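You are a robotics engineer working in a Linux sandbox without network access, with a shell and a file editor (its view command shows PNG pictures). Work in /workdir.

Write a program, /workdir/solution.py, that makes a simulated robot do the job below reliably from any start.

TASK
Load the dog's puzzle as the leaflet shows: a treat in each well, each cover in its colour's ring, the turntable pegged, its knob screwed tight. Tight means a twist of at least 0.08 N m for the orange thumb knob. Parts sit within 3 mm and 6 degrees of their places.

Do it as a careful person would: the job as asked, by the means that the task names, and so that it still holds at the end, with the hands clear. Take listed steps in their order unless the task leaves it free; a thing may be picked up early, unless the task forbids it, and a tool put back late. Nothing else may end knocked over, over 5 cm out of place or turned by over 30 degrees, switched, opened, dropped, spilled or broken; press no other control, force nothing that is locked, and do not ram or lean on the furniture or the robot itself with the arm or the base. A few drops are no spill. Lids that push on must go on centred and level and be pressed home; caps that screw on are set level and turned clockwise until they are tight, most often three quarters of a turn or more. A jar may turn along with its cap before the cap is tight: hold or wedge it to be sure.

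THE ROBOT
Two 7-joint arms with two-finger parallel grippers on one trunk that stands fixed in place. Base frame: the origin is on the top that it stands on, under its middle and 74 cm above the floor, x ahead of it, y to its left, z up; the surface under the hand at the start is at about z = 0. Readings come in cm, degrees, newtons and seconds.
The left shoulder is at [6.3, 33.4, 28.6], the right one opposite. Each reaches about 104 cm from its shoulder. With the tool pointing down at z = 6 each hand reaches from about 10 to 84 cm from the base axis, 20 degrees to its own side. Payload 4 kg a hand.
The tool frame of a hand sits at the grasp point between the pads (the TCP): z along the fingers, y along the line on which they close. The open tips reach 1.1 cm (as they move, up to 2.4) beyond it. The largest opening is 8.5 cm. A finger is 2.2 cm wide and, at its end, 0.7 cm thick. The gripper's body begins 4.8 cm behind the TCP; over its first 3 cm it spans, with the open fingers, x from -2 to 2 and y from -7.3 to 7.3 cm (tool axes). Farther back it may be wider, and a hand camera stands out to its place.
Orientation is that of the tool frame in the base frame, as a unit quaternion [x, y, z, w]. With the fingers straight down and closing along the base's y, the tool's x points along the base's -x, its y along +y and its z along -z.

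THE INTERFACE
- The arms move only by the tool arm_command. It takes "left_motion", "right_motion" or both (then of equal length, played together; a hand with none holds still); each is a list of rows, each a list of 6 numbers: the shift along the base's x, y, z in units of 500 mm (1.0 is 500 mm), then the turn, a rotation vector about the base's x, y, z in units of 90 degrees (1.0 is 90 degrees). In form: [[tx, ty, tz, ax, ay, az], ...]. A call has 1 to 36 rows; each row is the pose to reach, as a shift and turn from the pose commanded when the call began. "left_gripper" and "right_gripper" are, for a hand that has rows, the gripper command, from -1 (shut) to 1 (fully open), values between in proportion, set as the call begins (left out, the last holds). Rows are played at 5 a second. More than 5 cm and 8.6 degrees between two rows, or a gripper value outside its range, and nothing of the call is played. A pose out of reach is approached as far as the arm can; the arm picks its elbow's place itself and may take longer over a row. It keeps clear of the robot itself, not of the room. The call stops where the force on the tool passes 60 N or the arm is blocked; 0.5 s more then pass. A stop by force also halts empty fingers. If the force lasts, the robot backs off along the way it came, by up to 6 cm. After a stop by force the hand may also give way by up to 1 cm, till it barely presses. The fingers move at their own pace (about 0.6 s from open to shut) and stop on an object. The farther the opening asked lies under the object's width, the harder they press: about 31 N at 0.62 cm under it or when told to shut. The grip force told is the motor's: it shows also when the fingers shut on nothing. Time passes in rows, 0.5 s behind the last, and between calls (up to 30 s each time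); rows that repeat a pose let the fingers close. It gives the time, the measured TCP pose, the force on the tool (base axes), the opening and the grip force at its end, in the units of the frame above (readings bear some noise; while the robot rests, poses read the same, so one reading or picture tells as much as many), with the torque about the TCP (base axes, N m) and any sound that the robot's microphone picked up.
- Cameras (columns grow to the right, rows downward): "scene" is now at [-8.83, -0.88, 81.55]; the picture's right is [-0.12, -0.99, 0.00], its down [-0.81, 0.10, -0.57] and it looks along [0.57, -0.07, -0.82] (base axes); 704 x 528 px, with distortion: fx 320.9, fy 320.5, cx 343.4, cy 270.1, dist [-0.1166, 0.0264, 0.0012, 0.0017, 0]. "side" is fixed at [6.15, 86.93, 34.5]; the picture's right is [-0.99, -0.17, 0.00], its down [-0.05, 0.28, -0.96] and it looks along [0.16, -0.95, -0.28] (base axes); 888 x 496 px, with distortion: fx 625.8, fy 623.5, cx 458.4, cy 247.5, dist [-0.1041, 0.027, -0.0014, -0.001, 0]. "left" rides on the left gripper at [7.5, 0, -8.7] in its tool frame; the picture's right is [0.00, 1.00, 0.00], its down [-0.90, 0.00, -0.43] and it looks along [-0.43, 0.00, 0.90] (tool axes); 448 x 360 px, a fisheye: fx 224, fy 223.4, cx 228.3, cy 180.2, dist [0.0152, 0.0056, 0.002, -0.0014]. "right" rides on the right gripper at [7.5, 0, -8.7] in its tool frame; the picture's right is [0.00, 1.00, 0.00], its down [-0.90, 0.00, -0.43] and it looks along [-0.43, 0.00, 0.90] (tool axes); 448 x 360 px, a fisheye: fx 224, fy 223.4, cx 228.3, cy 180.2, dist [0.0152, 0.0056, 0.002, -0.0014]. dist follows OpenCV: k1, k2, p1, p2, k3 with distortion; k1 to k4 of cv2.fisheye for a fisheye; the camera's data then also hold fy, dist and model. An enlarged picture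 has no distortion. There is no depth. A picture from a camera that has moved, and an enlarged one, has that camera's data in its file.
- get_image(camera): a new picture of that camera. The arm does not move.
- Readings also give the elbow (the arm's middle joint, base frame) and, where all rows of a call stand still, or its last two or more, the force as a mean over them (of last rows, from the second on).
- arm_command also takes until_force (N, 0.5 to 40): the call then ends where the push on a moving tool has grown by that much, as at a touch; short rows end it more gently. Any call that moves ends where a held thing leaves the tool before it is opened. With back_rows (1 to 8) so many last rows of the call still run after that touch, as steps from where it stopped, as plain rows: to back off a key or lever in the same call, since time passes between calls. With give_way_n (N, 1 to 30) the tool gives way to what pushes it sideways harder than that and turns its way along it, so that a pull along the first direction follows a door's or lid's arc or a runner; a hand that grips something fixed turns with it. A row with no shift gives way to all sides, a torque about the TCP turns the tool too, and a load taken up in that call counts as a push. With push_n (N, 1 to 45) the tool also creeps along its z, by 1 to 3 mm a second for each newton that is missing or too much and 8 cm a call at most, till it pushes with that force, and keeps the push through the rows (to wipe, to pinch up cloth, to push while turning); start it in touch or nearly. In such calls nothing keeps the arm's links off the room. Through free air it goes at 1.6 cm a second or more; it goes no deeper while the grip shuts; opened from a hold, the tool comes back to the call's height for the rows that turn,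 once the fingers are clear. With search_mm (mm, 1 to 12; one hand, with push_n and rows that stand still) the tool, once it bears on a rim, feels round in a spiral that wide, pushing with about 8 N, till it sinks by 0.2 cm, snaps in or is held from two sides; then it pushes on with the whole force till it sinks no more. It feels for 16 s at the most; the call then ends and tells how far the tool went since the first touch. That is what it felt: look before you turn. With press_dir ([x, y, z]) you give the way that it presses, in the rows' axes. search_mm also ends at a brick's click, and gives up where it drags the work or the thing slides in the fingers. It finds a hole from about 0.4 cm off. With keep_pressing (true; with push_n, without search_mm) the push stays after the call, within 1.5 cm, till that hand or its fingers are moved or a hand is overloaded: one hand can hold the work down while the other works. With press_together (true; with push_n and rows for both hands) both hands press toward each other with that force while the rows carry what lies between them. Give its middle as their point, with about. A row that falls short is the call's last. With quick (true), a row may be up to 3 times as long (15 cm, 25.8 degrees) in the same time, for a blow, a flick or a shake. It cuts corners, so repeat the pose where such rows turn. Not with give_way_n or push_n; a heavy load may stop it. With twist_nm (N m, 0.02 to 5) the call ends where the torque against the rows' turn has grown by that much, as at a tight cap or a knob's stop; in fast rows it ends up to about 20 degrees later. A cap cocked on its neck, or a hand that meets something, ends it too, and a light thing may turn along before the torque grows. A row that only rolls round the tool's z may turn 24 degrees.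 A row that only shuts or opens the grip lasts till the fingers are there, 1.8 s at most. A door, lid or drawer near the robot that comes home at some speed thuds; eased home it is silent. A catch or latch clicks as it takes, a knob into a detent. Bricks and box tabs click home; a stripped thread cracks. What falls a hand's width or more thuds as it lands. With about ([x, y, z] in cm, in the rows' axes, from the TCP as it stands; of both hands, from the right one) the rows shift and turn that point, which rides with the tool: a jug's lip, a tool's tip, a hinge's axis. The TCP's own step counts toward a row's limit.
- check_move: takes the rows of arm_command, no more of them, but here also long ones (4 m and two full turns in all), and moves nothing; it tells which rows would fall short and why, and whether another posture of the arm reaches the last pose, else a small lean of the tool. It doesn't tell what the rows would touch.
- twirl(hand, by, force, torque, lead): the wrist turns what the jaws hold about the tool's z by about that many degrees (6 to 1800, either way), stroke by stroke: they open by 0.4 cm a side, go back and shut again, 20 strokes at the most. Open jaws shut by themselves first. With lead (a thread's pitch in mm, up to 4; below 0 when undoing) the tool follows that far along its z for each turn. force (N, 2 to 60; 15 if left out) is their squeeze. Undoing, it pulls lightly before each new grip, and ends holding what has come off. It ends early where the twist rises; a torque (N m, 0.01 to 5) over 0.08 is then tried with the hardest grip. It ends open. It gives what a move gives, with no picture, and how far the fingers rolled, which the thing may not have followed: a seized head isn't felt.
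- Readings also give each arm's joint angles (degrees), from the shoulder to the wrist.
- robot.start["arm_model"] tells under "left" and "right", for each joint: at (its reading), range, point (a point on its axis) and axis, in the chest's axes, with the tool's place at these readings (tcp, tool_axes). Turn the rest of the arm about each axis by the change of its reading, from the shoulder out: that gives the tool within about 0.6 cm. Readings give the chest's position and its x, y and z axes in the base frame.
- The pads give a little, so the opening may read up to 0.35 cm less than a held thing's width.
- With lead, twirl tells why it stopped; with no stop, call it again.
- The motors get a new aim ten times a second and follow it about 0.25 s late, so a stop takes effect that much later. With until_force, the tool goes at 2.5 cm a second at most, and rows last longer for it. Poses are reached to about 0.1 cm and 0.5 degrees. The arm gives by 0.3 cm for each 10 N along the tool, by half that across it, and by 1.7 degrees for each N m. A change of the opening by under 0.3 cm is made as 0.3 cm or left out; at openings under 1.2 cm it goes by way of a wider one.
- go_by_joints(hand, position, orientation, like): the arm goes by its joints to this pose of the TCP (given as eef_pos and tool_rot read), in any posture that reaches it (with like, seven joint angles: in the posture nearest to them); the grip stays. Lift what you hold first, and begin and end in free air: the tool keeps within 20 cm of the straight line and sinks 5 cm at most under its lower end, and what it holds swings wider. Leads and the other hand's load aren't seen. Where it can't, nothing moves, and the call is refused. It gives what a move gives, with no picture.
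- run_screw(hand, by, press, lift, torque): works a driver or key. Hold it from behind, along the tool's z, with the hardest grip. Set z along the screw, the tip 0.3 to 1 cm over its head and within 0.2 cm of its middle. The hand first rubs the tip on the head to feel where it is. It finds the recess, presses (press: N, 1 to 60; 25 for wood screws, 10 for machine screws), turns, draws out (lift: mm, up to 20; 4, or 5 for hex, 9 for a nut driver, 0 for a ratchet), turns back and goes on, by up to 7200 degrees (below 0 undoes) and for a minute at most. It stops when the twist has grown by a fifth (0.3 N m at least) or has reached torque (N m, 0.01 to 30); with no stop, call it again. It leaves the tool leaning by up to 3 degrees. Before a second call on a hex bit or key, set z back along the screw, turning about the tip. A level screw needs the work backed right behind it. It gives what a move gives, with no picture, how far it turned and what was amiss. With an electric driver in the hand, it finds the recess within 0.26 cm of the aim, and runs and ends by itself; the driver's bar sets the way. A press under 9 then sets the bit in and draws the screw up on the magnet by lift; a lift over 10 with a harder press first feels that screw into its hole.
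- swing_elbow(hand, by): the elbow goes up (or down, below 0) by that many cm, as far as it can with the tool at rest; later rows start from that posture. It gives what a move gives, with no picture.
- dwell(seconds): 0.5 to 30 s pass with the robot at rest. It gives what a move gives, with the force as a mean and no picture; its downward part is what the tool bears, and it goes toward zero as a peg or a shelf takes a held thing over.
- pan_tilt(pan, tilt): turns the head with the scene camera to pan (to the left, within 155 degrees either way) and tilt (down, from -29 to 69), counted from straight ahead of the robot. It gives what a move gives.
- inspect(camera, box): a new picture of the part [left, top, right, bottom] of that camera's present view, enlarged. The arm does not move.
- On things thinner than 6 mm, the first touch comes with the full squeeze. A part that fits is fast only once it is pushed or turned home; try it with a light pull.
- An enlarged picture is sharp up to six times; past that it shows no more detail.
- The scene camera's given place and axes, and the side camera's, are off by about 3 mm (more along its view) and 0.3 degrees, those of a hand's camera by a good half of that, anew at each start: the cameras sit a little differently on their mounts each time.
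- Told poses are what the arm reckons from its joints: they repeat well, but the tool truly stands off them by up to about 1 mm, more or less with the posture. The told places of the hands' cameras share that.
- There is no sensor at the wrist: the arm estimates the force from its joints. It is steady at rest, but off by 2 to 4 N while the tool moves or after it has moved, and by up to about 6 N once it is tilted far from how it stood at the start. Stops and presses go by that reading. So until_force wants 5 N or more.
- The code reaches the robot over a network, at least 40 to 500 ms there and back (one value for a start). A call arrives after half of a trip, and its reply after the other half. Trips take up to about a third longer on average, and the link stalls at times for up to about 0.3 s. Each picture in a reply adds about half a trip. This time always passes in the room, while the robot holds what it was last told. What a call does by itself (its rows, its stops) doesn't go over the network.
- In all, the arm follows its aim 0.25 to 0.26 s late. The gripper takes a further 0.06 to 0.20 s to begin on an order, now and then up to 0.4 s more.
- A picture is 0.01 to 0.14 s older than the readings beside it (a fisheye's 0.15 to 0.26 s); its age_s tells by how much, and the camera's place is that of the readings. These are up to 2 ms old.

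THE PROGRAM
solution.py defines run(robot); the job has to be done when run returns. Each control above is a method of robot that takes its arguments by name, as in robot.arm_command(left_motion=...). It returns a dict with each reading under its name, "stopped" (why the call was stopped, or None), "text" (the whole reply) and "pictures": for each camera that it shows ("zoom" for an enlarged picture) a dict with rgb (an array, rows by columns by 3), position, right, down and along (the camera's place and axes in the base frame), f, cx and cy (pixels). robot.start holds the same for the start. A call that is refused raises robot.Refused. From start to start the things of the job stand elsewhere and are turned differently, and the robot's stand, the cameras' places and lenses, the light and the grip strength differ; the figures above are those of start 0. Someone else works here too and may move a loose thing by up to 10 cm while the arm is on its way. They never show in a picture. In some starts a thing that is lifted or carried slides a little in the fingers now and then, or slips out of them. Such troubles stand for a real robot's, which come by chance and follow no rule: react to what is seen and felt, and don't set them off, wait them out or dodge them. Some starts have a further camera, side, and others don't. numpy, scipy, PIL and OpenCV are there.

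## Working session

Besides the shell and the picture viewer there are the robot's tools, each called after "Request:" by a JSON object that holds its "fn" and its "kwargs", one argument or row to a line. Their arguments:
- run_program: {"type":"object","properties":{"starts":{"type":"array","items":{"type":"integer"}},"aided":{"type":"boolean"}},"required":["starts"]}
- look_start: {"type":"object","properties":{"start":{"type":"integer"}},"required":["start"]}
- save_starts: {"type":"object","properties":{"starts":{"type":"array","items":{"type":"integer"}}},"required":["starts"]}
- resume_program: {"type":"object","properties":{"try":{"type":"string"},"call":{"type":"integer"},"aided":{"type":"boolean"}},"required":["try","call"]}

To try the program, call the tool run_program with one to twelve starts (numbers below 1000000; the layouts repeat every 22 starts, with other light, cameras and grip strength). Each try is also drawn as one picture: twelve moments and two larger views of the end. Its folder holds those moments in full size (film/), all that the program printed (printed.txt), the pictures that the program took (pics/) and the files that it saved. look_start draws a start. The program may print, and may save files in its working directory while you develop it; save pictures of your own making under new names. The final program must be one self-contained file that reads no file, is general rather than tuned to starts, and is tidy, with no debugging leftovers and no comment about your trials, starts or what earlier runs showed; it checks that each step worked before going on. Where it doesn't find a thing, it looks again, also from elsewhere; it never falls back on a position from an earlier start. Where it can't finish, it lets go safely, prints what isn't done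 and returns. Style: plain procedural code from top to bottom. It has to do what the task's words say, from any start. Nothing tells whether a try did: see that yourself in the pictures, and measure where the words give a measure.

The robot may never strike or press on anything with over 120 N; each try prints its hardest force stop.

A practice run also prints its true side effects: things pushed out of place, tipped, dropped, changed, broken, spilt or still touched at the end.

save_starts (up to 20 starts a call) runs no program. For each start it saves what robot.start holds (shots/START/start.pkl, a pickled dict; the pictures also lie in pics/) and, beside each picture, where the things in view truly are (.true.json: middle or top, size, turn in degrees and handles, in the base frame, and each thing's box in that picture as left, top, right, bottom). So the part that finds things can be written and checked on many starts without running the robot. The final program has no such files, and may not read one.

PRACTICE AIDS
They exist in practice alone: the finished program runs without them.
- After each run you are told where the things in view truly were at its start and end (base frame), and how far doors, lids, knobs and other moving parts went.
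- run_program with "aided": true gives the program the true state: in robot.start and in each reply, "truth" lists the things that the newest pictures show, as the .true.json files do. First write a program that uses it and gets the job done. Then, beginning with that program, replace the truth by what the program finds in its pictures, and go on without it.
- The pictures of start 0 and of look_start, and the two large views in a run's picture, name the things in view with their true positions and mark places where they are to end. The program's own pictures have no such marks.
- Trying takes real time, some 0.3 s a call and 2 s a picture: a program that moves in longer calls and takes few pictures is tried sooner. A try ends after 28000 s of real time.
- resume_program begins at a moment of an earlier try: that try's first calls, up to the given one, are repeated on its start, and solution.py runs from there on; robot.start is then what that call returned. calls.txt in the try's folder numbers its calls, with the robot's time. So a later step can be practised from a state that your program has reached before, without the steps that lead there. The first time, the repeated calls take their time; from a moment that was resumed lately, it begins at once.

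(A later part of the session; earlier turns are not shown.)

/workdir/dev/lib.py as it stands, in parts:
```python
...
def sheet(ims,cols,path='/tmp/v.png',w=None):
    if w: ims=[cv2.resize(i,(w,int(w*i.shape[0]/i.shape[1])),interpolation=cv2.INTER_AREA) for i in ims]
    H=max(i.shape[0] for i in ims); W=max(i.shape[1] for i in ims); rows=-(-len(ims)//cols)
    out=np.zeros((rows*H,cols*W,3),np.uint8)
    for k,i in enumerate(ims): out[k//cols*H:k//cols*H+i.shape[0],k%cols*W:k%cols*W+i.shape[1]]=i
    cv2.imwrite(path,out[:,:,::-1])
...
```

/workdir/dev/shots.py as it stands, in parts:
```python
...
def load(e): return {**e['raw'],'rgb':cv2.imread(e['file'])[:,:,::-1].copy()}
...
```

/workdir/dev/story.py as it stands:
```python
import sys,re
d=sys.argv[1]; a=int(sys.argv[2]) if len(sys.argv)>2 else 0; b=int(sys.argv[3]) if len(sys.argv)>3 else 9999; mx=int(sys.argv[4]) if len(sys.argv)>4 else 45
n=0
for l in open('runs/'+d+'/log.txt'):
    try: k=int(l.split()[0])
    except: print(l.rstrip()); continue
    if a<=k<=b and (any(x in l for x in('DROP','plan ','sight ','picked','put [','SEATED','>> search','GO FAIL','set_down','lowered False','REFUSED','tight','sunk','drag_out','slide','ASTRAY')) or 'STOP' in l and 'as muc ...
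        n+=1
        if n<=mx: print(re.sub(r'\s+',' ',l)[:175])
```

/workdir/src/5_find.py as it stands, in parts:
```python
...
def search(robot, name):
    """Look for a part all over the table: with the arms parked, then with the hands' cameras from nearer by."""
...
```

Request:
{"fn": "run_program", "kwargs": {
  "starts": [122,123,124,125,126,127,128,129,130,131,132,133]
}}

```text
start 122: the program ran to its end; ended at 929 s after 491 calls; force stops 0; side effects: none; picture: runs/017_start122/film.png
truly, at the start (base frame, cm): puzzle board middle [30.4, -2.4, 3.2], turned 167.0 degrees; dog treat middle [28.8, -29.7, 1.3], turned -95.0 degrees; dog treat middle [27.8, -34.8, 1.3], turned -115.0 degrees; dog treat middle [26.4, -39.8, 1.3], turned -83.0 degrees; dog treat middle [23.2, -31.0, 1.3], turned -108.0 degrees; dog treat middle [21.9, -36.2, 1.3], turned -89.0 degrees; red puzzle cover middle [38.1, -32.2, 1.9], turned 68.0 degrees; yellow puzzle cover middle [52.9, 29.9, 1.9], turned 113.0 degrees; green puzzle cover middle [40.0, -19.4, 1.9], turned 16.0 degrees; puzzle turntable middle [20.7, 20.0, 1.0], turned 85.0 degrees; locking peg middle [54.6, 42.1, 2.6], turned -98.0 degrees; orange thumb knob middle [39.6, 30.3, 0.9], turned 90.0 degrees; leaflet middle [63.8, -2.3, 13.3], turned -88.0 degrees; treat tray middle [25.1, -34.2, 0.4], turned -103.0 degrees
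truly, at the end (base frame, cm): puzzle board middle [30.4, -2.4, 3.2], turned 167.0 degrees; dog treat middle [26.1, 3.3, 1.9], turned -103.0 degrees; dog treat middle [34.2, -7.2, 1.9], turned -102.0 degrees; dog treat middle [19.0, 0.2, 1.9], turned -13.0 degrees; dog treat middle [24.1, -5.7, 1.9], turned -103.0 degrees; dog treat middle [41.4, -4.9, 1.9], turned -10.0 degrees; red puzzle cover middle [24.0, -5.6, 4.4], turned 130.0 degrees; yellow puzzle cover middle [26.1, 3.3, 4.4], turned 55.0 degrees; green puzzle cover middle [19.0, 0.2, 4.4], turned 3.0 degrees; puzzle turntable middle [37.1, -3.9, 4.2], turned 167.0 degrees; locking peg middle [38.0, 0.5, 4.1], turned 39.0 degrees; orange thumb knob middle [37.0, -3.9, 6.3], turned 67.0 degrees
Done: the puzzle is loaded.
sim 928.4 real 1788 calls 491

start 123: the program ran to its end; ended at 905 s after 460 calls; force stops 0; side effects: none; picture: runs/017_start123/film.png
truly, at the start (base frame, cm): puzzle board middle [27.7, -16.1, 3.2], turned -88.0 degrees; dog treat middle [30.0, -39.6, 1.3], turned -85.0 degrees; dog treat middle [29.9, -44.9, 1.3], turned -105.0 degrees; dog treat middle [29.3, -50.0, 1.3], turned -73.0 degrees; dog treat middle [24.7, -41.9, 1.3], turned -98.0 degrees; dog treat middle [24.3, -47.3, 1.3], turned -79.0 degrees; red puzzle cover middle [43.4, -38.7, 1.9], turned -103.0 degrees; yellow puzzle cover middle [54.3, 18.0, 1.9], turned -48.0 degrees; green puzzle cover middle [10.0, -43.1, 1.9], turned 44.0 degrees; puzzle turntable middle [17.0, 12.6, 1.0], turned -93.0 degrees; locking peg middle [36.0, 4.7, 2.6], turned 16.0 degrees; orange thumb knob middle [43.8, -1.2, 0.9], turned -149.0 degrees; leaflet middle [61.2, -14.0, 13.3], turned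 -86.0 degrees; peg stand middle [37.0, 27.5, 1.5], turned -90.0 degrees; treat tray middle [27.1, -44.7, 0.4], turned -93.0 degrees
truly, at the end (base frame, cm): puzzle board middle [27.1, -16.1, 3.2], turned -92.0 degrees; dog treat middle [31.2, -11.6, 1.9], turned -94.0 degrees; dog treat middle [31.6, -21.7, 1.9], turned -94.0 degrees; dog treat middle [26.9, -27.8, 1.9], turned 0.0 degrees; dog treat middle [22.3, -21.5, 1.9], turned -94.0 degrees; dog treat middle [27.5, -4.6, 1.9], turned 88.0 degrees; red puzzle cover middle [31.4, -21.8, 4.4], turned -75.0 degrees; yellow puzzle cover middle [22.3, -21.4, 4.4], turned -111.0 degrees; green puzzle cover middle [26.6, -27.7, 4.4], turned 132.0 degrees; puzzle turntable middle [27.3, -9.3, 4.2], turned -92.0 degrees; locking peg middle [22.8, -9.1, 4.1], turned 59.0 degrees; orange thumb knob middle [27.4, -9.3, 6.3], turned -134.0 degrees
Done: the puzzle is loaded.
sim 904.4 real 1672 calls 460

start 124: the program ran to its end; ended at 919 s after 613 calls; force stops 0; side effects: none; picture: runs/017_start124/film.png
truly, at the start (base frame, cm): puzzle board middle [25.5, -13.7, 3.2], turned -78.0 degrees; dog treat middle [29.2, -37.6, 1.3], turned -87.0 degrees; dog treat middle [29.0, -42.8, 1.3], turned -107.0 degrees; dog treat middle [28.2, -48.0, 1.3], turned -75.0 degrees; dog treat middle [23.8, -39.7, 1.3], turned -100.0 degrees; dog treat middle [23.3, -45.0, 1.3], turned -81.0 degrees; red puzzle cover middle [49.3, -43.9, 1.9], turned 140.0 degrees; yellow puzzle cover middle [41.7, 11.9, 1.9], turned -104.0 degrees; green puzzle cover middle [42.7, -16.5, 1.9], turned -55.0 degrees; puzzle turntable middle [19.4, 15.2, 1.0], turned 168.0 degrees; locking peg middle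 [40.2, 21.6, 2.6], turned 165.0 degrees; orange thumb knob middle [41.9, -2.6, 0.9], turned 1.0 degrees; leaflet middle [62.8, -7.7, 13.3], turned -87.0 degrees; treat tray middle [26.2, -42.6, 0.4], turned -95.0 degrees; peg stand middle [37.0, 27.5, 1.5], turned -90.0 degrees
truly, at the end (base frame, cm): puzzle board middle [19.4, -12.1, 3.2], turned -80.0 degrees; dog treat middle [21.6, -23.5, 1.9], turned -80.0 degrees; dog treat middle [25.0, -16.7, 1.9], turned -79.0 degrees; dog treat middle [17.4, -0.9, 1.9], turned 12.0 degrees; dog treat middle [15.9, -18.4, 1.9], turned -79.0 degrees; dog treat middle [22.5, -6.8, 1.9], turned 10.0 degrees; red puzzle cover middle [25.0, -16.7, 4.4], turned -163.0 degrees; yellow puzzle cover middle [15.9, -18.3, 4.4], turned -63.0 degrees; green puzzle cover middle [21.6, -23.6, 4.4], turned -75.0 degrees; puzzle turntable middle [18.3, -5.4, 4.2], turned -79.0 degrees; locking peg middle [13.8, -6.2, 4.1], turned -171.0 degrees; orange thumb knob middle [18.2, -5.4, 6.3], turned -18.0 degrees
Done: the puzzle is loaded.
sim 919.1 real 1805 calls 613

start 125: the program ran to its end; ended at 803 s after 461 calls; force stops 0; side effects: none; picture: runs/017_start125/film.png
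truly, at the start (base frame, cm): puzzle board middle [26.7, -7.8, 3.2], turned 9.0 degrees; dog treat middle [26.8, -27.5, 1.3], turned -97.0 degrees; dog treat middle [25.6, -32.5, 1.3], turned -117.0 degrees; dog treat middle [23.9, -37.4, 1.3], turned -85.0 degrees; dog treat middle [21.1, -28.5, 1.3], turned -110.0 degrees; dog treat middle [19.6, -33.7, 1.3], turned -91.0 degrees; red puzzle cover middle [36.5, -25.5, 1.9], turned 80.0 degrees; yellow puzzle cover middle [36.1, 10.4, 1.9], turned -2.0 degrees; green puzzle cover middle [48.4, -25.0, 1.9], turned 108.0 degrees; puzzle turntable middle [23.2, 18.7, 1.0], turned -173.0 degrees; locking peg middle [51.7, 35.0, 2.6], turned 77.0 degrees; orange thumb knob middle [48.4, 43.1, 0.9], turned -3.0 degrees; leaflet middle [57.8, 3.3, 13.3], turned -87.0 degrees; peg stand middle [37.0, 37.5, 1.5], turned -90.0 degrees
truly, at the end (base frame, cm): puzzle board middle [26.8, -7.8, 3.2], turned 9.0 degrees; dog treat middle [31.5, -2.4, 1.9], turned -81.0 degrees; dog treat middle [38.2, -5.9, 1.9], turned -81.0 degrees; dog treat middle [21.7, -4.8, 1.9], turned -82.0 degrees; dog treat middle [15.6, -9.5, 1.9], turned -81.0 degrees; dog treat middle [33.0, -11.4, 1.9], turned -82.0 degrees; red puzzle cover middle [31.5, -2.4, 4.4], turned 119.0 degrees; yellow puzzle cover middle [32.9, -11.4, 4.4], turned -23.0 degrees; green puzzle cover middle [38.2, -5.8, 4.4], turned 133.0 degrees; puzzle turntable middle [20.1, -8.8, 4.2], turned 9.0 degrees; locking peg middle [20.8, -13.3, 4.1], turned -4.0 degrees; orange thumb knob middle [20.0, -8.9, 6.3], turned -66.0 degrees
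Done: the puzzle is loaded.
sim 802.6 real 1597 calls 461

start 126: the program ran to its end; ended at 743 s after 466 calls; force stops 0; side effects: none; picture: runs/017_start126/film.png
truly, at the start (base frame, cm): puzzle board middle [29.2, 5.4, 3.2], turned -91.0 degrees; dog treat middle [33.4, -20.5, 1.3], turned -112.0 degrees; dog treat middle [31.0, -25.1, 1.3], turned -132.0 degrees; dog treat middle [28.1, -29.5, 1.3], turned -100.0 degrees; dog treat middle [27.6, -20.1, 1.3], turned -125.0 degrees; dog treat middle [24.9, -24.7, 1.3], turned -106.0 degrees; red puzzle cover middle [46.3, 2.9, 1.9], turned 147.0 degrees; yellow puzzle cover middle [41.1, 31.0, 1.9], turned 42.0 degrees; green puzzle cover middle [9.9, 0.8, 1.9], turned -18.0 degrees; puzzle turntable middle [23.4, 33.3, 1.0], turned -172.0 degrees; locking peg middle [19.8, 46.7, 2.6], turned -73.0 degrees; orange thumb knob middle [47.4, 17.6, 0.9], turned 159.0 degrees; treat tray middle [28.6, -23.7, 0.4], turned -120.0 degrees; leaflet middle [62.5, 8.4, 13.3], turned -88.0 degrees; peg stand middle [37.0, 47.5, 1.5], turned -90.0 degrees
truly, at the end (base frame, cm): puzzle board middle [29.2, 5.4, 3.2], turned -91.0 degrees; dog treat middle [29.0, -6.2, 1.9], turned -91.0 degrees; dog treat middle [24.5, 0.0, 1.9], turned -91.0 degrees; dog treat middle [29.3, 16.7, 1.9], turned -91.0 degrees; red puzzle cover middle [33.7, -0.1, 4.4], turned 132.0 degrees; yellow puzzle cover middle [24.6, 0.0, 4.4], turned -19.0 degrees; green puzzle cover middle [29.1, -6.2, 4.4], turned -4.0 degrees; puzzle turntable middle [29.3, 12.3, 4.2], turned -90.0 degrees; locking peg middle [24.8, 12.3, 4.1], turned -148.0 degrees; orange thumb knob middle [29.3, 12.2, 6.3], turned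 159.0 degrees
Done: the puzzle is loaded.
sim 743.4 real 1482 calls 466

start 127: the program ran to its end; ended at 794 s after 447 calls; force stops 0; side effects: none; picture: runs/017_start127/film.png
truly, at the start (base frame, cm): puzzle board middle [21.3, 5.2, 3.2], turned 96.0 degrees; dog treat middle [23.8, -18.3, 1.3], turned -89.0 degrees; dog treat middle [23.4, -23.5, 1.3], turned -109.0 degrees; dog treat middle [22.4, -28.6, 1.3], turned -77.0 degrees; dog treat middle [18.3, -20.1, 1.3], turned -102.0 degrees; dog treat middle [17.5, -25.5, 1.3], turned -83.0 degrees; red puzzle cover middle [38.6, -21.3, 1.9], turned 154.0 degrees; yellow puzzle cover middle [47.7, 53.4, 1.9], turned 15.0 degrees; green puzzle cover middle [43.4, 5.5, 1.9], turned 161.0 degrees; puzzle turntable middle [21.7, 37.2, 1.0], turned 2.0 degrees; locking peg middle [55.7, 44.1, 2.6], turned 51.0 degrees; orange thumb knob middle [37.8, 35.6, 0.9], turned -144.0 degrees; leaflet middle [63.3, 3.7, 13.3], turned -86.0 degrees; treat tray middle [20.6, -23.1, 0.4], turned -97.0 degrees; peg stand middle [37.0, 47.5, 1.5], turned -90.0 degrees
truly, at the end (base frame, cm): puzzle board middle [21.3, 5.2, 3.2], turned 96.0 degrees; dog treat middle [20.1, 16.8, 1.9], turned -170.0 degrees; dog treat middle [18.0, 0.1, 1.9], turned -81.0 degrees; dog treat middle [22.6, -6.1, 1.9], turned -81.0 degrees; dog treat middle [25.3, 11.2, 1.9], turned -84.0 degrees; dog treat middle [16.2, 10.1, 1.9], turned -175.0 degrees; red puzzle cover middle [16.2, 10.1, 4.4], turned -155.0 degrees; yellow puzzle cover middle [25.4, 11.2, 4.4], turned -54.0 degrees; green puzzle cover middle [20.2, 16.8, 4.4], turned -178.0 degrees; puzzle turntable middle [22.1, -1.6, 4.2],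 turned 95.0 degrees; locking peg middle [26.5, -1.2, 4.1], turned -2.0 degrees; orange thumb knob middle [22.1, -1.6, 6.3], turned 163.0 degrees
Done: the puzzle is loaded.
sim 794.2 real 1513 calls 447

start 128: the program ran to its end; ended at 715 s after 454 calls; force stops 0; side effects: none; picture: runs/017_start128/film.png
truly, at the start (base frame, cm): puzzle board middle [24.7, 13.5, 3.2], turned -178.0 degrees; dog treat middle [29.6, -10.7, 1.3], turned -66.0 degrees; dog treat middle [31.1, -15.6, 1.3], turned -86.0 degrees; dog treat middle [32.2, -20.7, 1.3], turned -54.0 degrees; dog treat middle [25.2, -14.5, 1.3], turned -79.0 degrees; dog treat middle [26.6, -19.7, 1.3], turned -60.0 degrees; red puzzle cover middle [51.5, -19.2, 1.9], turned 68.0 degrees; yellow puzzle cover middle [37.7, 33.2, 1.9], turned -34.0 degrees; green puzzle cover middle [37.6, -2.2, 1.9], turned -2.0 degrees; puzzle turntable middle [22.0, 42.8, 1.0], turned 87.0 degrees; locking peg middle [16.7, 29.2, 2.6], turned -80.0 degrees; orange thumb knob middle [47.5, 56.9, 0.9], turned 95.0 degrees; leaflet middle [63.6, 9.1, 13.3], turned -87.0 degrees; treat tray middle [28.4, -16.4, 0.4], turned -74.0 degrees; peg stand middle [37.0, 52.5, 1.5], turned -90.0 degrees
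truly, at the end (base frame, cm): puzzle board middle [24.6, 13.5, 3.2], turned -178.0 degrees; dog treat middle [18.9, 18.0, 1.9], turned 4.0 degrees; dog treat middle [19.3, 8.9, 1.9], turned -91.0 degrees; dog treat middle [29.3, 9.9, 1.9], turned -1.0 degrees; dog treat middle [36.0, 14.0, 1.9], turned -85.0 degrees; dog treat middle [12.9, 13.3, 1.9], turned 6.0 degrees; red puzzle cover middle [19.2, 8.7, 4.4], turned 129.0 degrees; yellow puzzle cover middle [19.0, 18.0, 4.4], turned -18.0 degrees; green puzzle cover middle [12.9, 13.2, 4.4], turned 29.0 degrees; puzzle turntable middle [31.4, 13.8, 4.2], turned -178.0 degrees; locking peg middle [31.3, 18.2, 4.1], turned -123.0 degrees; orange thumb knob middle [31.4, 13.8, 6.3], turned 99.0 degrees
Done: the puzzle is loaded.
sim 715.2 real 1448 calls 454

start 129: the program ran to its end; ended at 738 s after 464 calls; force stops 0; side effects: none; picture: runs/017_start129/film.png
truly, at the start (base frame, cm): puzzle board middle [29.7, 11.4, 3.2], turned 12.0 degrees; dog treat middle [23.6, -9.5, 1.3], turned -64.0 degrees; dog treat middle [25.4, -14.4, 1.3], turned -84.0 degrees; dog treat middle [26.7, -19.5, 1.3], turned -52.0 degrees; dog treat middle [19.4, -13.5, 1.3], turned -77.0 degrees; dog treat middle [20.9, -18.7, 1.3], turned -58.0 degrees; red puzzle cover middle [39.3, -33.7, 1.9], turned 84.0 degrees; yellow puzzle cover middle [51.4, 29.5, 1.9], turned -39.0 degrees; green puzzle cover middle [43.7, -8.1, 1.9], turned 162.0 degrees; puzzle turntable middle [23.3, 34.5, 1.0], turned 180.0 degrees; locking peg middle [19.2, 49.1, 2.6], turned -178.0 degrees; orange thumb knob middle [48.5, 40.0, 0.9], turned 38.0 degrees; leaflet middle [59.7, -1.5, 13.3], turned -90.0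 degrees; treat tray middle [22.7, -15.3, 0.4], turned -72.0 degrees
truly, at the end (base frame, cm): puzzle board middle [29.6, 11.5, 3.2], turned 11.0 degrees; dog treat middle [35.9, 8.0, 1.9], turned 11.0 degrees; dog treat middle [41.1, 13.7, 1.9], turned -79.0 degrees; dog treat middle [18.6, 9.3, 1.9], turned -79.0 degrees; dog treat middle [34.1, 17.0, 1.9], turned 11.0 degrees; dog treat middle [24.4, 14.3, 1.9], turned -80.0 degrees; red puzzle cover middle [34.1, 17.1, 4.4], turned 140.0 degrees; yellow puzzle cover middle [35.9, 8.0, 4.4], turned -73.0 degrees; green puzzle cover middle [41.2, 13.7, 4.4], turned -171.0 degrees; puzzle turntable middle [22.9, 10.2, 4.2], turned 11.0 degrees; locking peg middle [23.8, 5.7, 4.1], turned 73.0 degrees; orange thumb knob middle [22.9, 10.2, 6.3], turned 37.0 degrees
Done: the puzzle is loaded.
sim 738.2 real 1502 calls 463

start 130: the program ran to its end; ended at 794 s after 483 calls; force stops 0; side effects: none; picture: runs/017_start130/film.png
truly, at the start (base frame, cm): puzzle board middle [27.1, 7.4, 3.2], turned 65.0 degrees; dog treat middle [22.2, -19.0, 1.3], turned -71.0 degrees; dog treat middle [23.4, -24.0, 1.3], turned -91.0 degrees; dog treat middle [24.0, -29.2, 1.3], turned -59.0 degrees; dog treat middle [17.6, -22.4, 1.3], turned -84.0 degrees; dog treat middle [18.5, -27.7, 1.3], turned -65.0 degrees; red puzzle cover middle [53.5, -19.8, 1.9], turned 159.0 degrees; yellow puzzle cover middle [47.3, 27.2, 1.9], turned 53.0 degrees; green puzzle cover middle [44.2, -31.5, 1.9], turned 150.0 degrees; puzzle turntable middle [32.6, 35.6, 1.0], turned 95.0 degrees; locking peg middle [52.2, 42.7, 2.6], turned -113.0 degrees; orange thumb knob middle [47.4, 6.1, 0.9], turned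 -31.0 degrees; leaflet middle [62.9, 6.5, 13.3], turned -90.0 degrees; peg stand middle [37.0, 47.5, 1.5], turned -90.0 degrees; treat tray middle [20.6, -24.5, 0.4], turned -79.0 degrees
truly, at the end (base frame, cm): puzzle board middle [27.0, 7.4, 3.2], turned 64.0 degrees; dog treat middle [32.1, 17.9, 1.9], turned -24.0 degrees; dog treat middle [25.3, 14.4, 1.9], turned -114.0 degrees; dog treat middle [22.2, -2.9, 1.9], turned -115.0 degrees; dog treat middle [21.5, 4.9, 1.9], turned -28.0 degrees; dog treat middle [33.5, 10.4, 1.9], turned -24.0 degrees; red puzzle cover middle [25.2, 14.3, 4.4], turned -152.0 degrees; yellow puzzle cover middle [33.5, 10.4, 4.4], turned 28.0 degrees; green puzzle cover middle [32.1, 17.9, 4.4], turned -145.0 degrees; puzzle turntable middle [24.1, 1.3, 4.2], turned 64.0 degrees; locking peg middle [28.2, -0.7, 4.1], turned 176.0 degrees; orange thumb knob middle [24.1, 1.2, 6.3], turned -40.0 degrees
Done: the puzzle is loaded.
sim 794.1 real 1603 calls 483

start 131: the program ran to its end; ended at 729 s after 459 calls; force stops 0; side effects: none; picture: runs/017_start131/film.png
truly, at the start (base frame, cm): puzzle board middle [30.2, -22.3, 3.2], turned -2.0 degrees; dog treat middle [31.3, -39.4, 1.3], turned -72.0 degrees; dog treat middle [32.3, -44.5, 1.3], turned -92.0 degrees; dog treat middle [32.9, -49.7, 1.3], turned -60.0 degrees; dog treat middle [26.6, -42.7, 1.3], turned -85.0 degrees; dog treat middle [27.4, -48.1, 1.3], turned -66.0 degrees; red puzzle cover middle [41.4, -37.5, 1.9], turned -7.0 degrees; yellow puzzle cover middle [11.5, -4.0, 1.9], turned -146.0 degrees; green puzzle cover middle [51.0, -45.0, 1.9], turned 12.0 degrees; puzzle turntable middle [16.9, 17.5, 1.0],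 turned -89.0 degrees; locking peg middle [52.1, 20.1, 2.6], turned 125.0 degrees; orange thumb knob middle [40.6, 11.6, 0.9], turned -8.0 degrees; leaflet middle [63.5, -5.8, 13.3], turned -92.0 degrees; treat tray middle [29.6, -45.0, 0.4], turned -80.0 degrees; peg stand middle [37.0, 27.5, 1.5], turned -90.0 degrees
truly, at the end (base frame, cm): puzzle board middle [30.2, -22.3, 3.2], turned -2.0 degrees; dog treat middle [25.7, -18.2, 1.9], turned -2.0 degrees; dog treat middle [35.6, -27.0, 1.9], turned -94.0 degrees; dog treat middle [41.9, -22.8, 1.9], turned -3.0 degrees; dog treat middle [35.9, -17.9, 1.9], turned -92.0 degrees; dog treat middle [19.0, -21.8, 1.9], turned 1.0 degrees; red puzzle cover middle [35.9, -17.9, 4.4], turned 36.0 degrees; yellow puzzle cover middle [35.6, -27.0, 4.4], turned 152.0 degrees; green puzzle cover middle [41.8, -22.7, 4.4], turned 39.0 degrees; puzzle turntable middle [23.3, -22.0, 4.2], turned -3.0 degrees; locking peg middle [23.2, -26.5, 4.1], turned 61.0 degrees; orange thumb knob middle [23.4, -22.0, 6.3], turned -38.0 degrees
Done: the puzzle is loaded.
sim 729.1 real 1537 calls 459

start 132: the program ran to its end; ended at 844 s after 460 calls; force stops 0; side effects: none; picture: runs/017_start132/film.png
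truly, at the start (base frame, cm): puzzle board middle [24.3, -12.0, 3.2], turned -101.0 degrees; dog treat middle [33.2, -37.9, 1.3], turned -97.0 degrees; dog treat middle [32.0, -43.0, 1.3], turned -117.0 degrees; dog treat middle [30.3, -47.9, 1.3], turned -85.0 degrees; dog treat middle [27.5, -39.0, 1.3], turned -110.0 degrees; dog treat middle [26.0, -44.2, 1.3], turned -91.0 degrees; red puzzle cover middle [20.8, -57.9, 1.9], turned 139.0 degrees; yellow puzzle cover middle [34.3, 36.6, 1.9], turned 33.0 degrees; green puzzle cover middle [43.9, -24.5, 1.9], turned 145.0 degrees; puzzle turntable middle [19.5, 16.5, 1.0], turned 69.0 degrees; locking peg middle [40.3, 2.2, 2.6], turned -101.0 degrees; orange thumb knob middle [48.7, 8.2, 0.9], turned -161.0 degrees; leaflet middle [62.9, -13.5, 13.3], turned -90.0 degrees; treat tray middle [29.3, -42.3, 0.4], turned -105.0 degrees
truly, at the end (base frame, cm): puzzle board middle [24.3, -12.0, 3.2], turned -101.0 degrees; dog treat middle [26.4, -0.9, 1.9], turned -10.0 degrees; dog treat middle [29.0, -8.4, 1.9], turned -100.0 degrees; dog treat middle [22.1, -23.5, 1.9], turned -8.0 degrees; dog treat middle [18.8, -16.6, 1.9], turned -11.0 degrees; dog treat middle [27.6, -18.3, 1.9], turned -11.0 degrees; red puzzle cover middle [27.7, -18.2, 4.4], turned -126.0 degrees; yellow puzzle cover middle [18.8, -16.6, 4.4], turned -53.0 degrees; green puzzle cover middle [22.2, -23.5, 4.4], turned 133.0 degrees; puzzle turntable middle [25.5, -5.4, 4.2], turned -101.0 degrees; locking peg middle [21.1, -4.6, 4.1], turned -82.0 degrees; orange thumb knob middle [25.5, -5.3, 6.3], turned -49.0 degrees
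Done: the puzzle is loaded.
sim 843.9 real 1564 calls 460

start 133: the program ran to its end; ended at 813 s after 485 calls; force stops 0; side effects: none; picture: runs/017_start133/film.png
truly, at the start (base frame, cm): puzzle board middle [24.3, 20.3, 3.2], turned 97.0 degrees; dog treat middle [19.5, -3.1, 1.3], turned -58.0 degrees; dog treat middle [21.8, -7.8, 1.3], turned -78.0 degrees; dog treat middle [23.7, -12.7, 1.3], turned -46.0 degrees; dog treat middle [15.8, -7.5, 1.3], turned -71.0 degrees; dog treat middle [17.9, -12.5, 1.3], turned -52.0 degrees; red puzzle cover middle [28.0, -23.5, 1.9], turned -2.0 degrees; yellow puzzle cover middle [49.0, 45.7, 1.9], turned 82.0 degrees; green puzzle cover middle [27.4, -30.3, 1.9], turned 90.0 degrees; puzzle turntable middle [18.5, 53.7, 1.0], turned 117.0 degrees; locking peg middle [41.4, 50.9, 2.6], turned -88.0 degrees; orange thumb knob middle [46.2, 38.6, 0.9], turned -16.0 degrees; leaflet middle [52.3, 4.2, 13.3], turned -74.0 degrees; peg stand middle [37.0, 57.5, 1.5], turned -90.0 degrees; treat tray middle [19.3, -8.9, 0.4], turned -66.0 degrees
truly, at the end (base frame, cm): puzzle board middle [24.3, 20.3, 3.2], turned 97.0 degrees; dog treat middle [21.0, 15.4, 1.9], turned -83.0 degrees; dog treat middle [28.1, 26.4, 1.9], turned -83.0 degrees; dog treat middle [25.8, 9.2, 1.9], turned 4.0 degrees; dog treat middle [19.2, 25.3, 1.9], turned -82.0 degrees; dog treat middle [22.9, 31.9, 1.9], turned -82.0 degrees; red puzzle cover middle [19.1, 25.1, 4.4], turned 20.0 degrees; yellow puzzle cover middle [28.2, 26.3, 4.4], turned 44.0 degrees; green puzzle cover middle [22.9, 31.9, 4.4], turned 37.0 degrees; puzzle turntable middle [25.2, 13.5, 4.2], turned 98.0 degrees; locking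 peg middle [29.7, 14.2, 4.1], turned -156.0 degrees; orange thumb knob middle [25.2, 13.6, 6.3], turned -66.0 degrees
Done: the puzzle is loaded.
sim 813.2 real 1581 calls 485
```

```bash
cd /workdir; grep -h "sunk\|PLACED" runs/017_start126/log.txt | cut -c1-110; for s in 123 124; do echo == $s; grep -h " board True\| board False\|tight \|survey board\|!!" runs/017_start$s/log.txt | awk '{k=$5" "$6" "$8; if(k!=p) print; p=k}' | cut -c1-100 | awk 'NR%1==0' | head -44; done
```

```text
 82  130.4 sunk [-4.50 0.00] <0.02 -0.04 0.00 y1.0 l0.0> 
 82  130.4 PLACED treat <-4.48 -0.04 -2.20 y1.0 l0.0>
108  161.9 sunk [2.25 3.90] <0.02 0.00 0.00 y1.1 l0.0> 
108  161.9 PLACED treat <2.27 3.90 -2.20 y1.1 l0.0>
151  206.3 sunk [12.30 4.60] <0.02 0.08 0.00 y1.1 l0.0> 
151  206.3 PLACED treat <12.32 4.68 -2.20 y1.1 l0.0>
188  243.8 sunk [12.30 -4.60] <-0.02 -0.04 0.00 y1.2 l0.0> 
188  243.8 PLACED treat <12.28 -4.64 -2.20 y1.2 l0.0>
227  283.0 sunk [18.50 0.00] <-0.04 -0.04 0.00 y1.2 l0.0> 
227  283.0 PLACED treat <18.46 -0.04 -2.20 y1.2 l0.0>
264  333.2 PLACED turntable <-0.09 0.08 0.00 y0.1 l0.0>
298  378.8 PLACED peg <-0.02 -4.53 -1.70 y-0.0 l0.0>
353  619.8 PLACED knob <-0.04 -0.07 2.33 y0.0 l0.0>
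389  660.1 PLACED green cover <18.55 0.02 -0.70 y-0.0 l0.0>
425  699.2 PLACED yellow cover <12.33 -4.62 -0.70 y0.0 l0.0>
463  737.0 PLACED red cover <12.39 4.56 -0.70 y0.0 l0.0>
== 123
 26   30.1 survey board <26.81 -9.17 3.20 y-87.6 l0.0>
 79  142.4 board True <27.46 -9.36 3.20 y-87.4 l0.0> 
 93  161.8 board True <27.39 -9.33 3.20 y-87.5 l0.0> 
112  189.2 board True <27.32 -9.34 3.20 y-87.4 l0.0> 
121  202.5 board True <27.34 -9.32 3.20 y-87.4 l0.0> 
149  239.7 board True <27.33 -9.36 3.20 y-87.6 l0.0> 
158  256.3 board True <27.38 -9.30 3.20 y-87.5 l0.0> 
182  294.5 board True <27.38 -9.29 3.20 y-87.7 l0.0> 
191  308.2 board True <27.39 -9.34 3.20 y-87.8 l0.0> 
217  346.1 board True <27.34 -9.29 3.20 y-87.5 l0.0> 
229  368.2 board True <27.41 -9.33 3.20 y-87.8 l0.0> 
255  408.5 board True <27.40 -9.33 3.20 y-87.6 l0.0> 
264  427.2 board True <27.40 -9.31 3.20 y-87.5 l0.0> 
291  461.3 board True <27.48 -9.30 3.20 y-87.4 l0.0> 
299  478.9 board True <27.39 -9.26 3.20 y-87.3 l0.0> 
325  511.4 board True <27.46 -9.31 3.20 y-87.6 l0.0> 
341  723.5 tight True
344  726.6 board True <27.39 -9.29 3.20 y-92.3 l0.0> 
371  767.5 board True <27.32 -9.27 3.20 y-92.4 l0.0> 
383  786.6 board True <27.37 -9.24 3.20 y-92.5 l0.0> 
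412  827.5 board True <27.37 -9.28 3.20 y-92.7 l0.0> 
424  846.0 board True <27.45 -9.27 3.20 y-92.7 l0.0> 
449  882.2 board True <27.29 -9.31 3.20 y-92.4 l0.0> 
456  895.7 board True <27.31 -9.28 3.20 y-92.3 l0.0> 
== 124
 27   26.1 survey board <23.22 -7.05 3.20 y-77.5 l0.0>
 73  110.2 board True <18.26 -5.36 3.20 y-79.1 l0.0> 
 78  117.2 board True <18.20 -5.36 3.20 y-79.1 l0.0> 
 92  131.9 board True <18.24 -5.34 3.20 y-79.2 l0.0> 
123  165.5 board True <18.21 -5.40 3.20 y-79.0 l0.0> 
133  176.7 board True <18.20 -5.34 3.20 y-78.9 l0.0> 
158  202.9 board True <18.25 -5.41 3.20 y-79.2 l0.0> 
167  215.9 board True <18.20 -5.35 3.20 y-79.2 l0.0> 
192  249.6 board True <18.10 -5.39 3.20 y-79.2 l0.0> 
202  260.1 board True <18.12 -5.42 3.20 y-79.3 l0.0> 
227  286.0 board True <18.10 -5.38 3.20 y-79.3 l0.0> 
236  296.1 board True <18.15 -5.40 3.20 y-79.4 l0.0> 
268  336.0 board True <18.31 -5.33 3.20 y-78.9 l0.0> 
280  352.8 board True <18.25 -5.30 3.20 y-79.2 l0.0> 
297  375.1 !! GO FAILED right <13.85 -6.14 14.90 y26.1 l0.0>
298  376.3 !! ASTRAY peg None
317  388.6 survey board <17.23 -5.45 3.20 y-78.7 l0.0>
361  435.8 survey board <17.23 -5.46 3.20 y-78.7 l0.0>
380  484.6 !! ASTRAY peg None
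399  496.3 survey board <17.23 -5.46 3.20 y-78.8 l0.0>
416  519.0 board True <18.13 -5.47 3.20 y-79.1 l0.0> 
424  531.7 board True <18.16 -5.46 3.20 y-79.3 l0.0> 
448  554.0 board True <18.15 -5.47 3.20 y-79.3 l0.0> 
469  763.3 tight True
472  765.7 board True <18.19 -5.40 3.20 y-79.6 l0.0> 
502  792.0 board True <18.24 -5.29 3.20 y-79.7 l0.0> 
510  803.4 board True <18.23 -5.34 3.20 y-79.7 l0.0> 
524  819.9 !! GO FAILED left <15.92 -18.29 12.85 y-49.8 l0.3>
526  822.2 !! ASTRAY yellow cover None
541  832.5 survey board <17.29 -5.44 3.20 y-79.1 l0.0>
563  859.5 board True <18.16 -5.43 3.20 y-79.6 l0.0> 
571  870.5 board True <18.20 -5.38 3.20 y-79.5 l0.0> 
597  899.3 board True <18.26 -5.40 3.20 y-79.4 l0.0> 
609  912.8 board True <18.25 -5.33 3.20 y-79.3 l0.0> 
```

View /workdir/runs/017_start126/film.png

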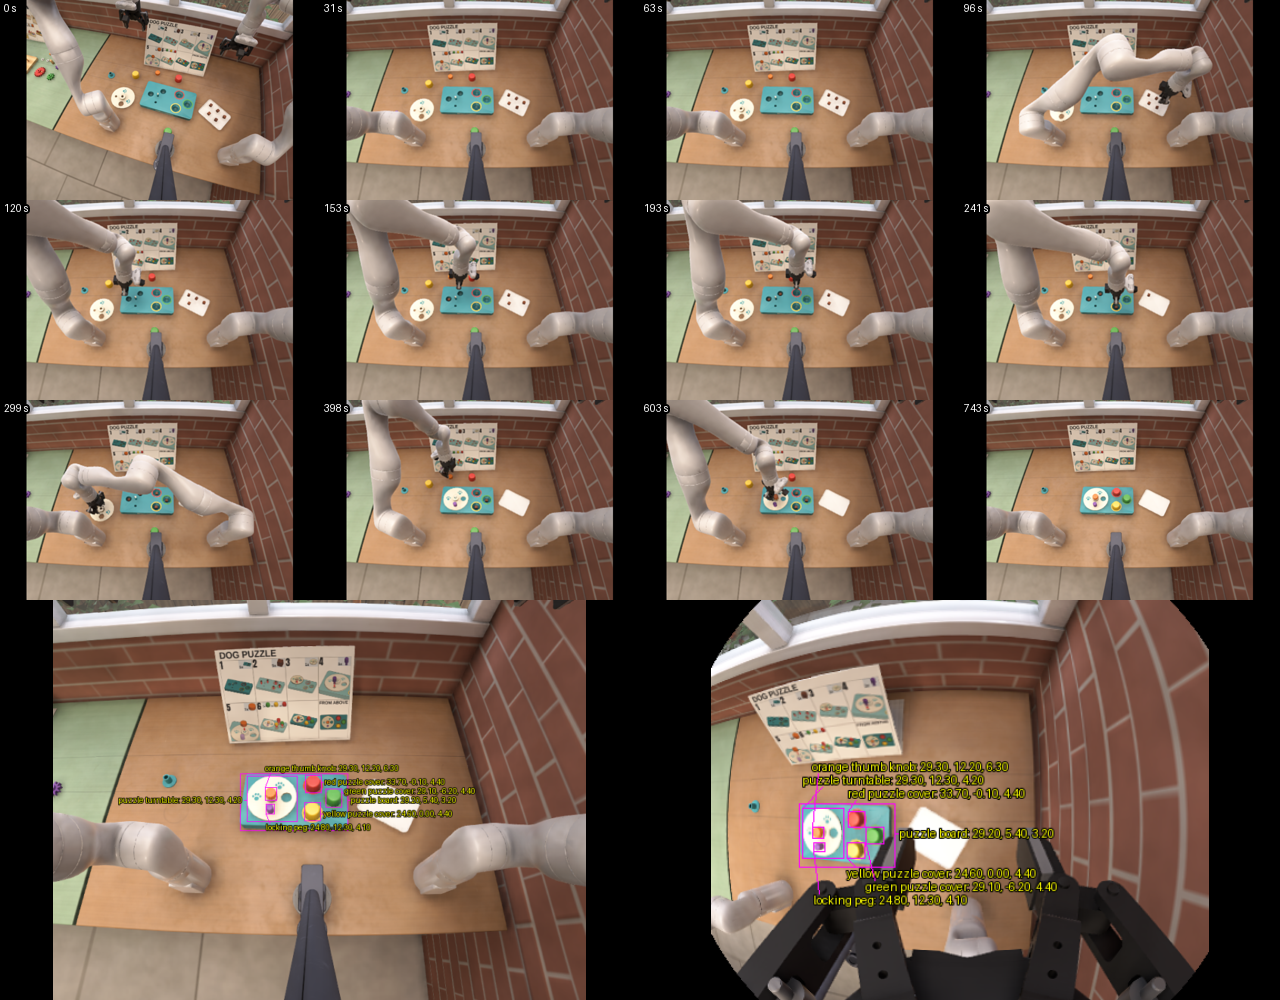

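```bash
cd /workdir && python3 dev/story.py 017_start124 283 425 40; python3 dev/story.py 017_start124 518 566 14;  awk '$1>=326 && $1<=345' runs/017_start123/log.txt | grep -v "   fit" | cut -c1-330; ls runs/017_start126/pics | tail -12; grep -n "board True" runs/017_start126/log.txt | sed -n '11,12p;17,22p' | cut -c1-60
```

```text
286 359.8 sight peg <40.45 21.65 0.00 y-0.0 l0.0> 
290 363.0 sight peg <40.41 21.64 0.00 y-0.0 l0.0> 
296 370.8 picked <-0.02 0.00 -5.40 y-120.3 l0.0> 
297 370.8 . go_ r [21.74 6.54 16.37] w 0.00 F [0.20 0.50 0.00] [68, 25, 0, 103, 0, 52, -11] STOP stopped (right hand): the held thing left the tool; the commanded pose is now 
297 375.1 !! GO FAILED right <13.85 -6.14 14.90 y26.1 l0.0> 
297 375.1 put [False <-0.02 0.00 -5.40 y-120.3 l0.0>] 
298 376.3 !! ASTRAY peg None 
298 376.3 >> search peg 
317 388.6 plan peg <17.49 8.81 1.10 y169.1 l90.0> -> [None None None] 
317 388.6 >> drag_out peg <17.49 8.81 1.10 y169.1 l90.0> 
323 402.0 sight peg <18.38 9.13 1.10 y168.9 l90.0> 
327 405.5 sight peg <18.33 9.09 1.10 y168.6 l90.0> 
332 409.5 >> slide right <14.71 10.10 4.59 y74.6 l0.0> <14.06 12.51 4.59 y74.6 l0.0> 
341 423.9 >> search peg 
361 435.8 plan peg <16.92 10.00 1.10 y168.9 l90.0> -> [right <11.89 10.98 2.84 y-11.1 l26.0> <46.00 -8.50 0.00 y-0.0 l0.0>] 
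367 454.4 sight peg <17.56 10.36 1.10 y168.8 l90.0> 
371 457.4 sight peg <17.57 10.38 1.10 y168.8 l90.0> 
376 464.3 picked <3.81 0.02 -3.86 y-179.6 l64.0> 
376 464.3 >> set_down right peg <3.81 0.02 -3.86 y-179.6 l64.0> [<46.00 -8.50 0.00 y-0.0 l0.0>] 
380 484.6 !! ASTRAY peg None 
380 484.6 >> search peg 
399 496.3 plan peg <44.86 -8.65 0.00 y-0.0 l0.0> -> [left <45.06 -8.76 5.48 y-30.0 l8.0> None] 
404 506.6 sight peg <45.95 -8.58 0.00 y-0.0 l0.0> 
408 509.8 sight peg <45.96 -8.58 0.00 y-0.0 l0.0> 
411 515.1 picked <0.54 -0.01 -5.41 y29.6 l7.8> 
420 527.9 put [True <0.48 -0.06 -5.37 y29.6 l7.8>] 
425 531.7 SEATED peg <-0.00 -4.53 -1.70 y-0.0 l0.0> 
425 531.7 plan knob <40.86 -2.72 0.00 y-0.0 l0.0> -> [left <40.86 -2.72 3.10 y45.0 l0.0> None] 
520 811.9 sight yellow cover <41.66 11.89 0.00 y-0.0 l0.0> 
523 818.1 picked <-0.02 -0.00 -3.35 y45.0 l0.3> 
524 818.1 . go_ l [37.37 0.64 12.97] w 0.00 F [0.20 -1.30 -1.10] [45, 31, -2, 100, 2, 49, 0] STOP stopped (left hand): the held thing left the tool; the commanded pose is now 
524 819.9 !! GO FAILED left <15.92 -18.29 12.85 y-49.8 l0.3> 
524 819.9 put [False <-0.02 -0.00 -3.35 y45.0 l0.3>] 
526 822.2 !! ASTRAY yellow cover None 
526 822.2 >> search yellow cover 
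541 832.5 plan yellow cover <35.36 -1.15 0.00 y-0.0 l0.0> -> [left <35.36 -1.15 3.40 y-45.0 l0.0> None] 
546 841.9 sight yellow cover <36.29 -0.98 0.00 y-0.0 l0.0> 
550 845.0 sight yellow cover <36.28 -0.99 0.00 y-0.0 l0.0> 
558 854.8 picked <-0.05 0.00 -3.47 y45.0 l0.2> 
326  511.4       . arm r  [27.46 -9.33 12.67] w 3.21 F [0.50 -0.20 1.10] [46, 18, -1, 125, 0, 37, 105]   
327  514.4       . arm r  [27.39 -9.33 10.38] w 3.21 F [1.80 1.10 2.40] [47, 21, -1, 127, 1, 32, 104]   
328  515.7       . arm r {'until_force': 6} [27.43 -9.29 9.24] w 3.21 F [0.40 1.10 3.40] [46, 23, -1, 127, 1, 30, 104] STOP stopped in row 11 (right hand): the force on the tool changed by as much as was asked; the commanded pose now   
328  518.8 lowered True dz -0.04 dxy [-0.01, 0.05]
328  518.8 put [True <-0.02 -0.04 -3.08 y-135.0 l0.0>]
329  518.8       . arm r {'push_n': 6} [27.46 -9.35 9.17] w 3.21 F [-3.50 -1.00 8.10] [91, 33, 60, 129, -45, 43, -87]   
330  526.5       . arm r {'right_gripper': -0.05882352941176472} [27.45 -9.36 9.17] w 4.07 F [-0.70 -0.30 1.30] [91, 33, 60, 129, -45, 43, -87]   
331  528.4       . arm r  [27.55 -9.31 8.59] w 4.07 F [-0.90 -0.40 1.50] [90, 34, 59, 129, -46, 42, -86]   
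332  529.7       . twi r  [27.45 -9.32 8.32] w 4.76 F [0.30 0.70 1.10] [90, 35, 60, 129, -48, 43, -173]   ['fingers rolled: 810.0', 'strokes: 6']
333  591.9       . arm r {'right_gripper': -0.05882352941176472} [27.45 -9.32 8.31] w 3.96 F [0.30 0.60 1.10] [90, 35, 60, 129, -48, 43, -173]   
334  593.4       . arm r  [27.44 -9.35 8.70] w 3.96 F [0.50 0.60 0.80] [91, 35, 63, 129, -48, 44, -172]   
335  594.5       . twi r  [27.40 -9.30 8.54] w 4.76 F [0.30 -0.80 1.70] [91, 35, 61, 128, -46, 44, -176]   ['fingers rolled: 720.0', 'strokes: 5']
336  654.6       . arm r {'right_gripper': -0.05882352941176472} [27.40 -9.30 8.53] w 4.07 F [0.50 -0.70 1.80] [91, 35, 61, 128, -46, 44, -176]   
337  656.2       . arm r  [27.41 -9.30 8.75] w 4.07 F [0.30 -0.70 1.10] [91, 35, 61, 128, -46, 44, -176]   
338  657.3       . twi r  [27.47 -9.29 8.67] w 4.72 F [-0.90 0.40 0.70] [59, 24, 15, 127, -12, 32, -62] STOP the twist at the wrist rose to the torque asked for  ['fingers rolled: 373.0', 'strokes: 5', 'stopped: the twist at the wrist rose to the torque asked for']
339  708.8       . arm r {'right_gripper': -0.05882352941176472} [27.47 -9.29 8.67] w 4.05 F [-0.80 0.60 0.60] [59, 24, 15, 127, -12, 32, -62]   
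340  710.3       . arm r  [27.44 -9.30 8.74] w 4.05 F [-0.60 0.20 0.80] [59, 24, 16, 127, -12, 32, -62]   
341  711.4       . twi r  [27.42 -9.26 8.83] w 4.61 F [0.10 -0.40 0.00] [60, 24, 17, 127, -14, 31, -66] STOP the twist at the wrist rose to the torque asked for  ['fingers rolled: 2.0', 'strokes: 2', 'stopped: the twist at the wrist rose to the torque asked for']
341  723.5 tight True
342  723.5       . arm r  [27.45 -9.32 13.56] w 4.61 F [-0.80 -0.30 -0.30] [63, 17, 19, 124, -10, 40, -70]   
344  726.6 board True <27.39 -9.29 3.20 y-92.3 l0.0> 
345  726.6 SEATED knob <0.04 0.03 2.37 y-0.0 l0.0> 
345  726.6 PLACED knob <0.04 0.03 2.37 y-0.0 l0.0>
345  726.6 >> install  green cover
345  726.6 plan green cover <9.97 -43.31 0.00 y-0.0 l0.0> -> [right <10.18 -44.13 3.53 y-75.0 l32.0> None]
480_zoom.json
480_zoom.png
492_left.json
492_left.png
493_zoom.json
493_zoom.png
494_zoom.json
494_zoom.png
506_left.json
506_left.png
507_zoom.json
507_zoom.png
343:256  319.6 board True <29.35 12.39 3.20 y-91.4 l0.0> 
355:263  333.2 board True <29.31 12.29 3.20 y-91.4 l0.0> 
505:380  649.2 board True <29.30 12.22 3.20 y-91.1 l0.0> 
518:388  660.1 board True <29.29 12.31 3.20 y-91.1 l0.0> 
553:416  688.2 board True <29.29 12.24 3.20 y-90.9 l0.0> 
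566:424  699.2 board True <29.30 12.28 3.20 y-90.9 l0.0> 
599:450  722.8 board True <29.20 12.23 3.20 y-90.9 l0.0> 
616:462  737.0 board True <29.22 12.30 3.20 y-90.8 l0.0> 
```

```bash
cd /workdir && python3 - <<'E'
import glob,re
out=[]
for f in sorted(glob.glob('runs/01[0-7]*/log.txt')):
    L=open(f).read().split('\n'); last=None; pend=False; rolled=[]
    for l in L:
        m=re.search(r' board True <(\S+) (\S+) \S+ y(\S+) ',l)
        if ' twi ' in l:
            pend=True; r=re.search(r'fingers rolled: (\S+?)\'',l); rolled.append(int(float(r.group(1))) if r else None)
        if m:
            v=list(map(float,m.groups()))
            if pend and last: out.append((round((v[2]-last[2]+180)%360-180,1),round(((v[0]-last[0])**2+(v[1]-last[1])**2)**.5,2),f[5:-8],rolled)); pend=False; rolled=[]
            last=v
out.sort(); print(len(out)); [print(o) for o in out[:14]]; print([o[0] for o in out[14:]])
E
python3 - <<'E'
exec(open('/workdir/dev/lib.py').read())
import os
fs=sorted(glob.glob('/workdir/runs/017_start126/pics/*.png'),key=lambda f:int(os.path.basename(f).split('_')[0]))
z=[f for f in fs if 'zoom' not in f]
print([os.path.basename(f) for f in z][22:])
E
```

```text
45
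(-4.7, 0.07, '017_start123', [810, 720, 373, 2])
(-1.2, 0.17, '012_start20', [800, 720, 399, 1])
(-0.6, 0.11, '016_start32', [790, 720, 399, 2])
(-0.6, 0.15, '017_start129', [810, 720, 373, 2])
(-0.5, 0.11, '016_start26', [800, 720, 399, 1])
(-0.4, 0.18, '011_start4', [1020, 720, 682])
(-0.3, 0.06, '014_start0', [790, 720, 399, 2])
(-0.3, 0.06, '016_start40', [810, 720, 373, 2])
(-0.3, 0.08, '017_start124', [800, 720, 399, 2])
(-0.3, 0.09, '016_start35', [780, 720, 399, 2])
(-0.3, 0.12, '011_start10', [1010, 720, 425])
(-0.3, 0.15, '012_start8', [820, 720, 373, 2])
(-0.2, 0.06, '017_start131', [770, 720, 425, 2])
(-0.2, 0.06, '017_start132', [800, 720, 373, 1])
[-0.2, -0.2, -0.2, -0.2, -0.1, -0.1, -0.1, -0.1, -0.1, 0.0, 0.0, 0.0, 0.1, 0.1, 0.1, 0.1, 0.1, 0.1, 0.1, 0.1, 0.1, 0.1, 0.2, 0.2, 0.2, 0.2, 0.2, 0.2, 0.3, 0.3, 0.3]
['142_left.png', '161_left.png', '175_left.png', '180_left.png', '189_left.png', '202_left.png', '215_left.png', '220_left.png', '229_left.png', '244_left.png', '257_left.png', '264_right.png', '273_right.png', '288_right.png', '296_right.png', '304_left.png', '308_left.png', '318_left.png', '333_left.png', '338_left.png', '346_left.png', '363_left.png', '393_left.png', '398_left.png', '402_left.png', '420_left.png', '430_left.png', '435_left.png', '444_left.png', '457_left.png', '467_left.png', '472_left.png', '479_left.png', '492_left.png', '506_left.png']
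```

```bash
cd /workdir && python3 - <<'E'
exec(open('/workdir/dev/lib.py').read())
import os
d='/workdir/runs/017_start126/pics/'
fs={int(os.path.basename(f).split('_')[0]):f for f in glob.glob(d+'*.png')}
ims=[cv2.imread(fs[k])[:,:,::-1] for k in (288,289,492,494)]
sheet(ims,4,w=330)
E
grep -h " twi " runs/017_start123/log.txt | head -1 >/dev/null; python3 - <<'E'
import pickle
s,R=pickle.load(open('/workdir/runs/017_start123/rec.pkl','rb'))
for n,k,r in R:
    if n=='twirl': print(r['right_wrist_torque'],r['stopped'],[l for l in r['text'].split('\n') if not l.startswith(('left_','right_','time','chest','head'))])
E
```

```text
[-0.15, 0.0, 0.11] None ['fingers rolled: 810.0', 'strokes: 6']
[-0.03, 0.16, 0.08] None ['fingers rolled: 720.0', 'strokes: 5']
[0.03, -0.16, -0.06] the twist at the wrist rose to the torque asked for ['fingers rolled: 373.0', 'strokes: 5', 'stopped: the twist at the wrist rose to the torque asked for']
[0.0, -0.02, -0.08] the twist at the wrist rose to the torque asked for ['fingers rolled: 2.0', 'strokes: 2', 'stopped: the twist at the wrist rose to the torque asked for']
```

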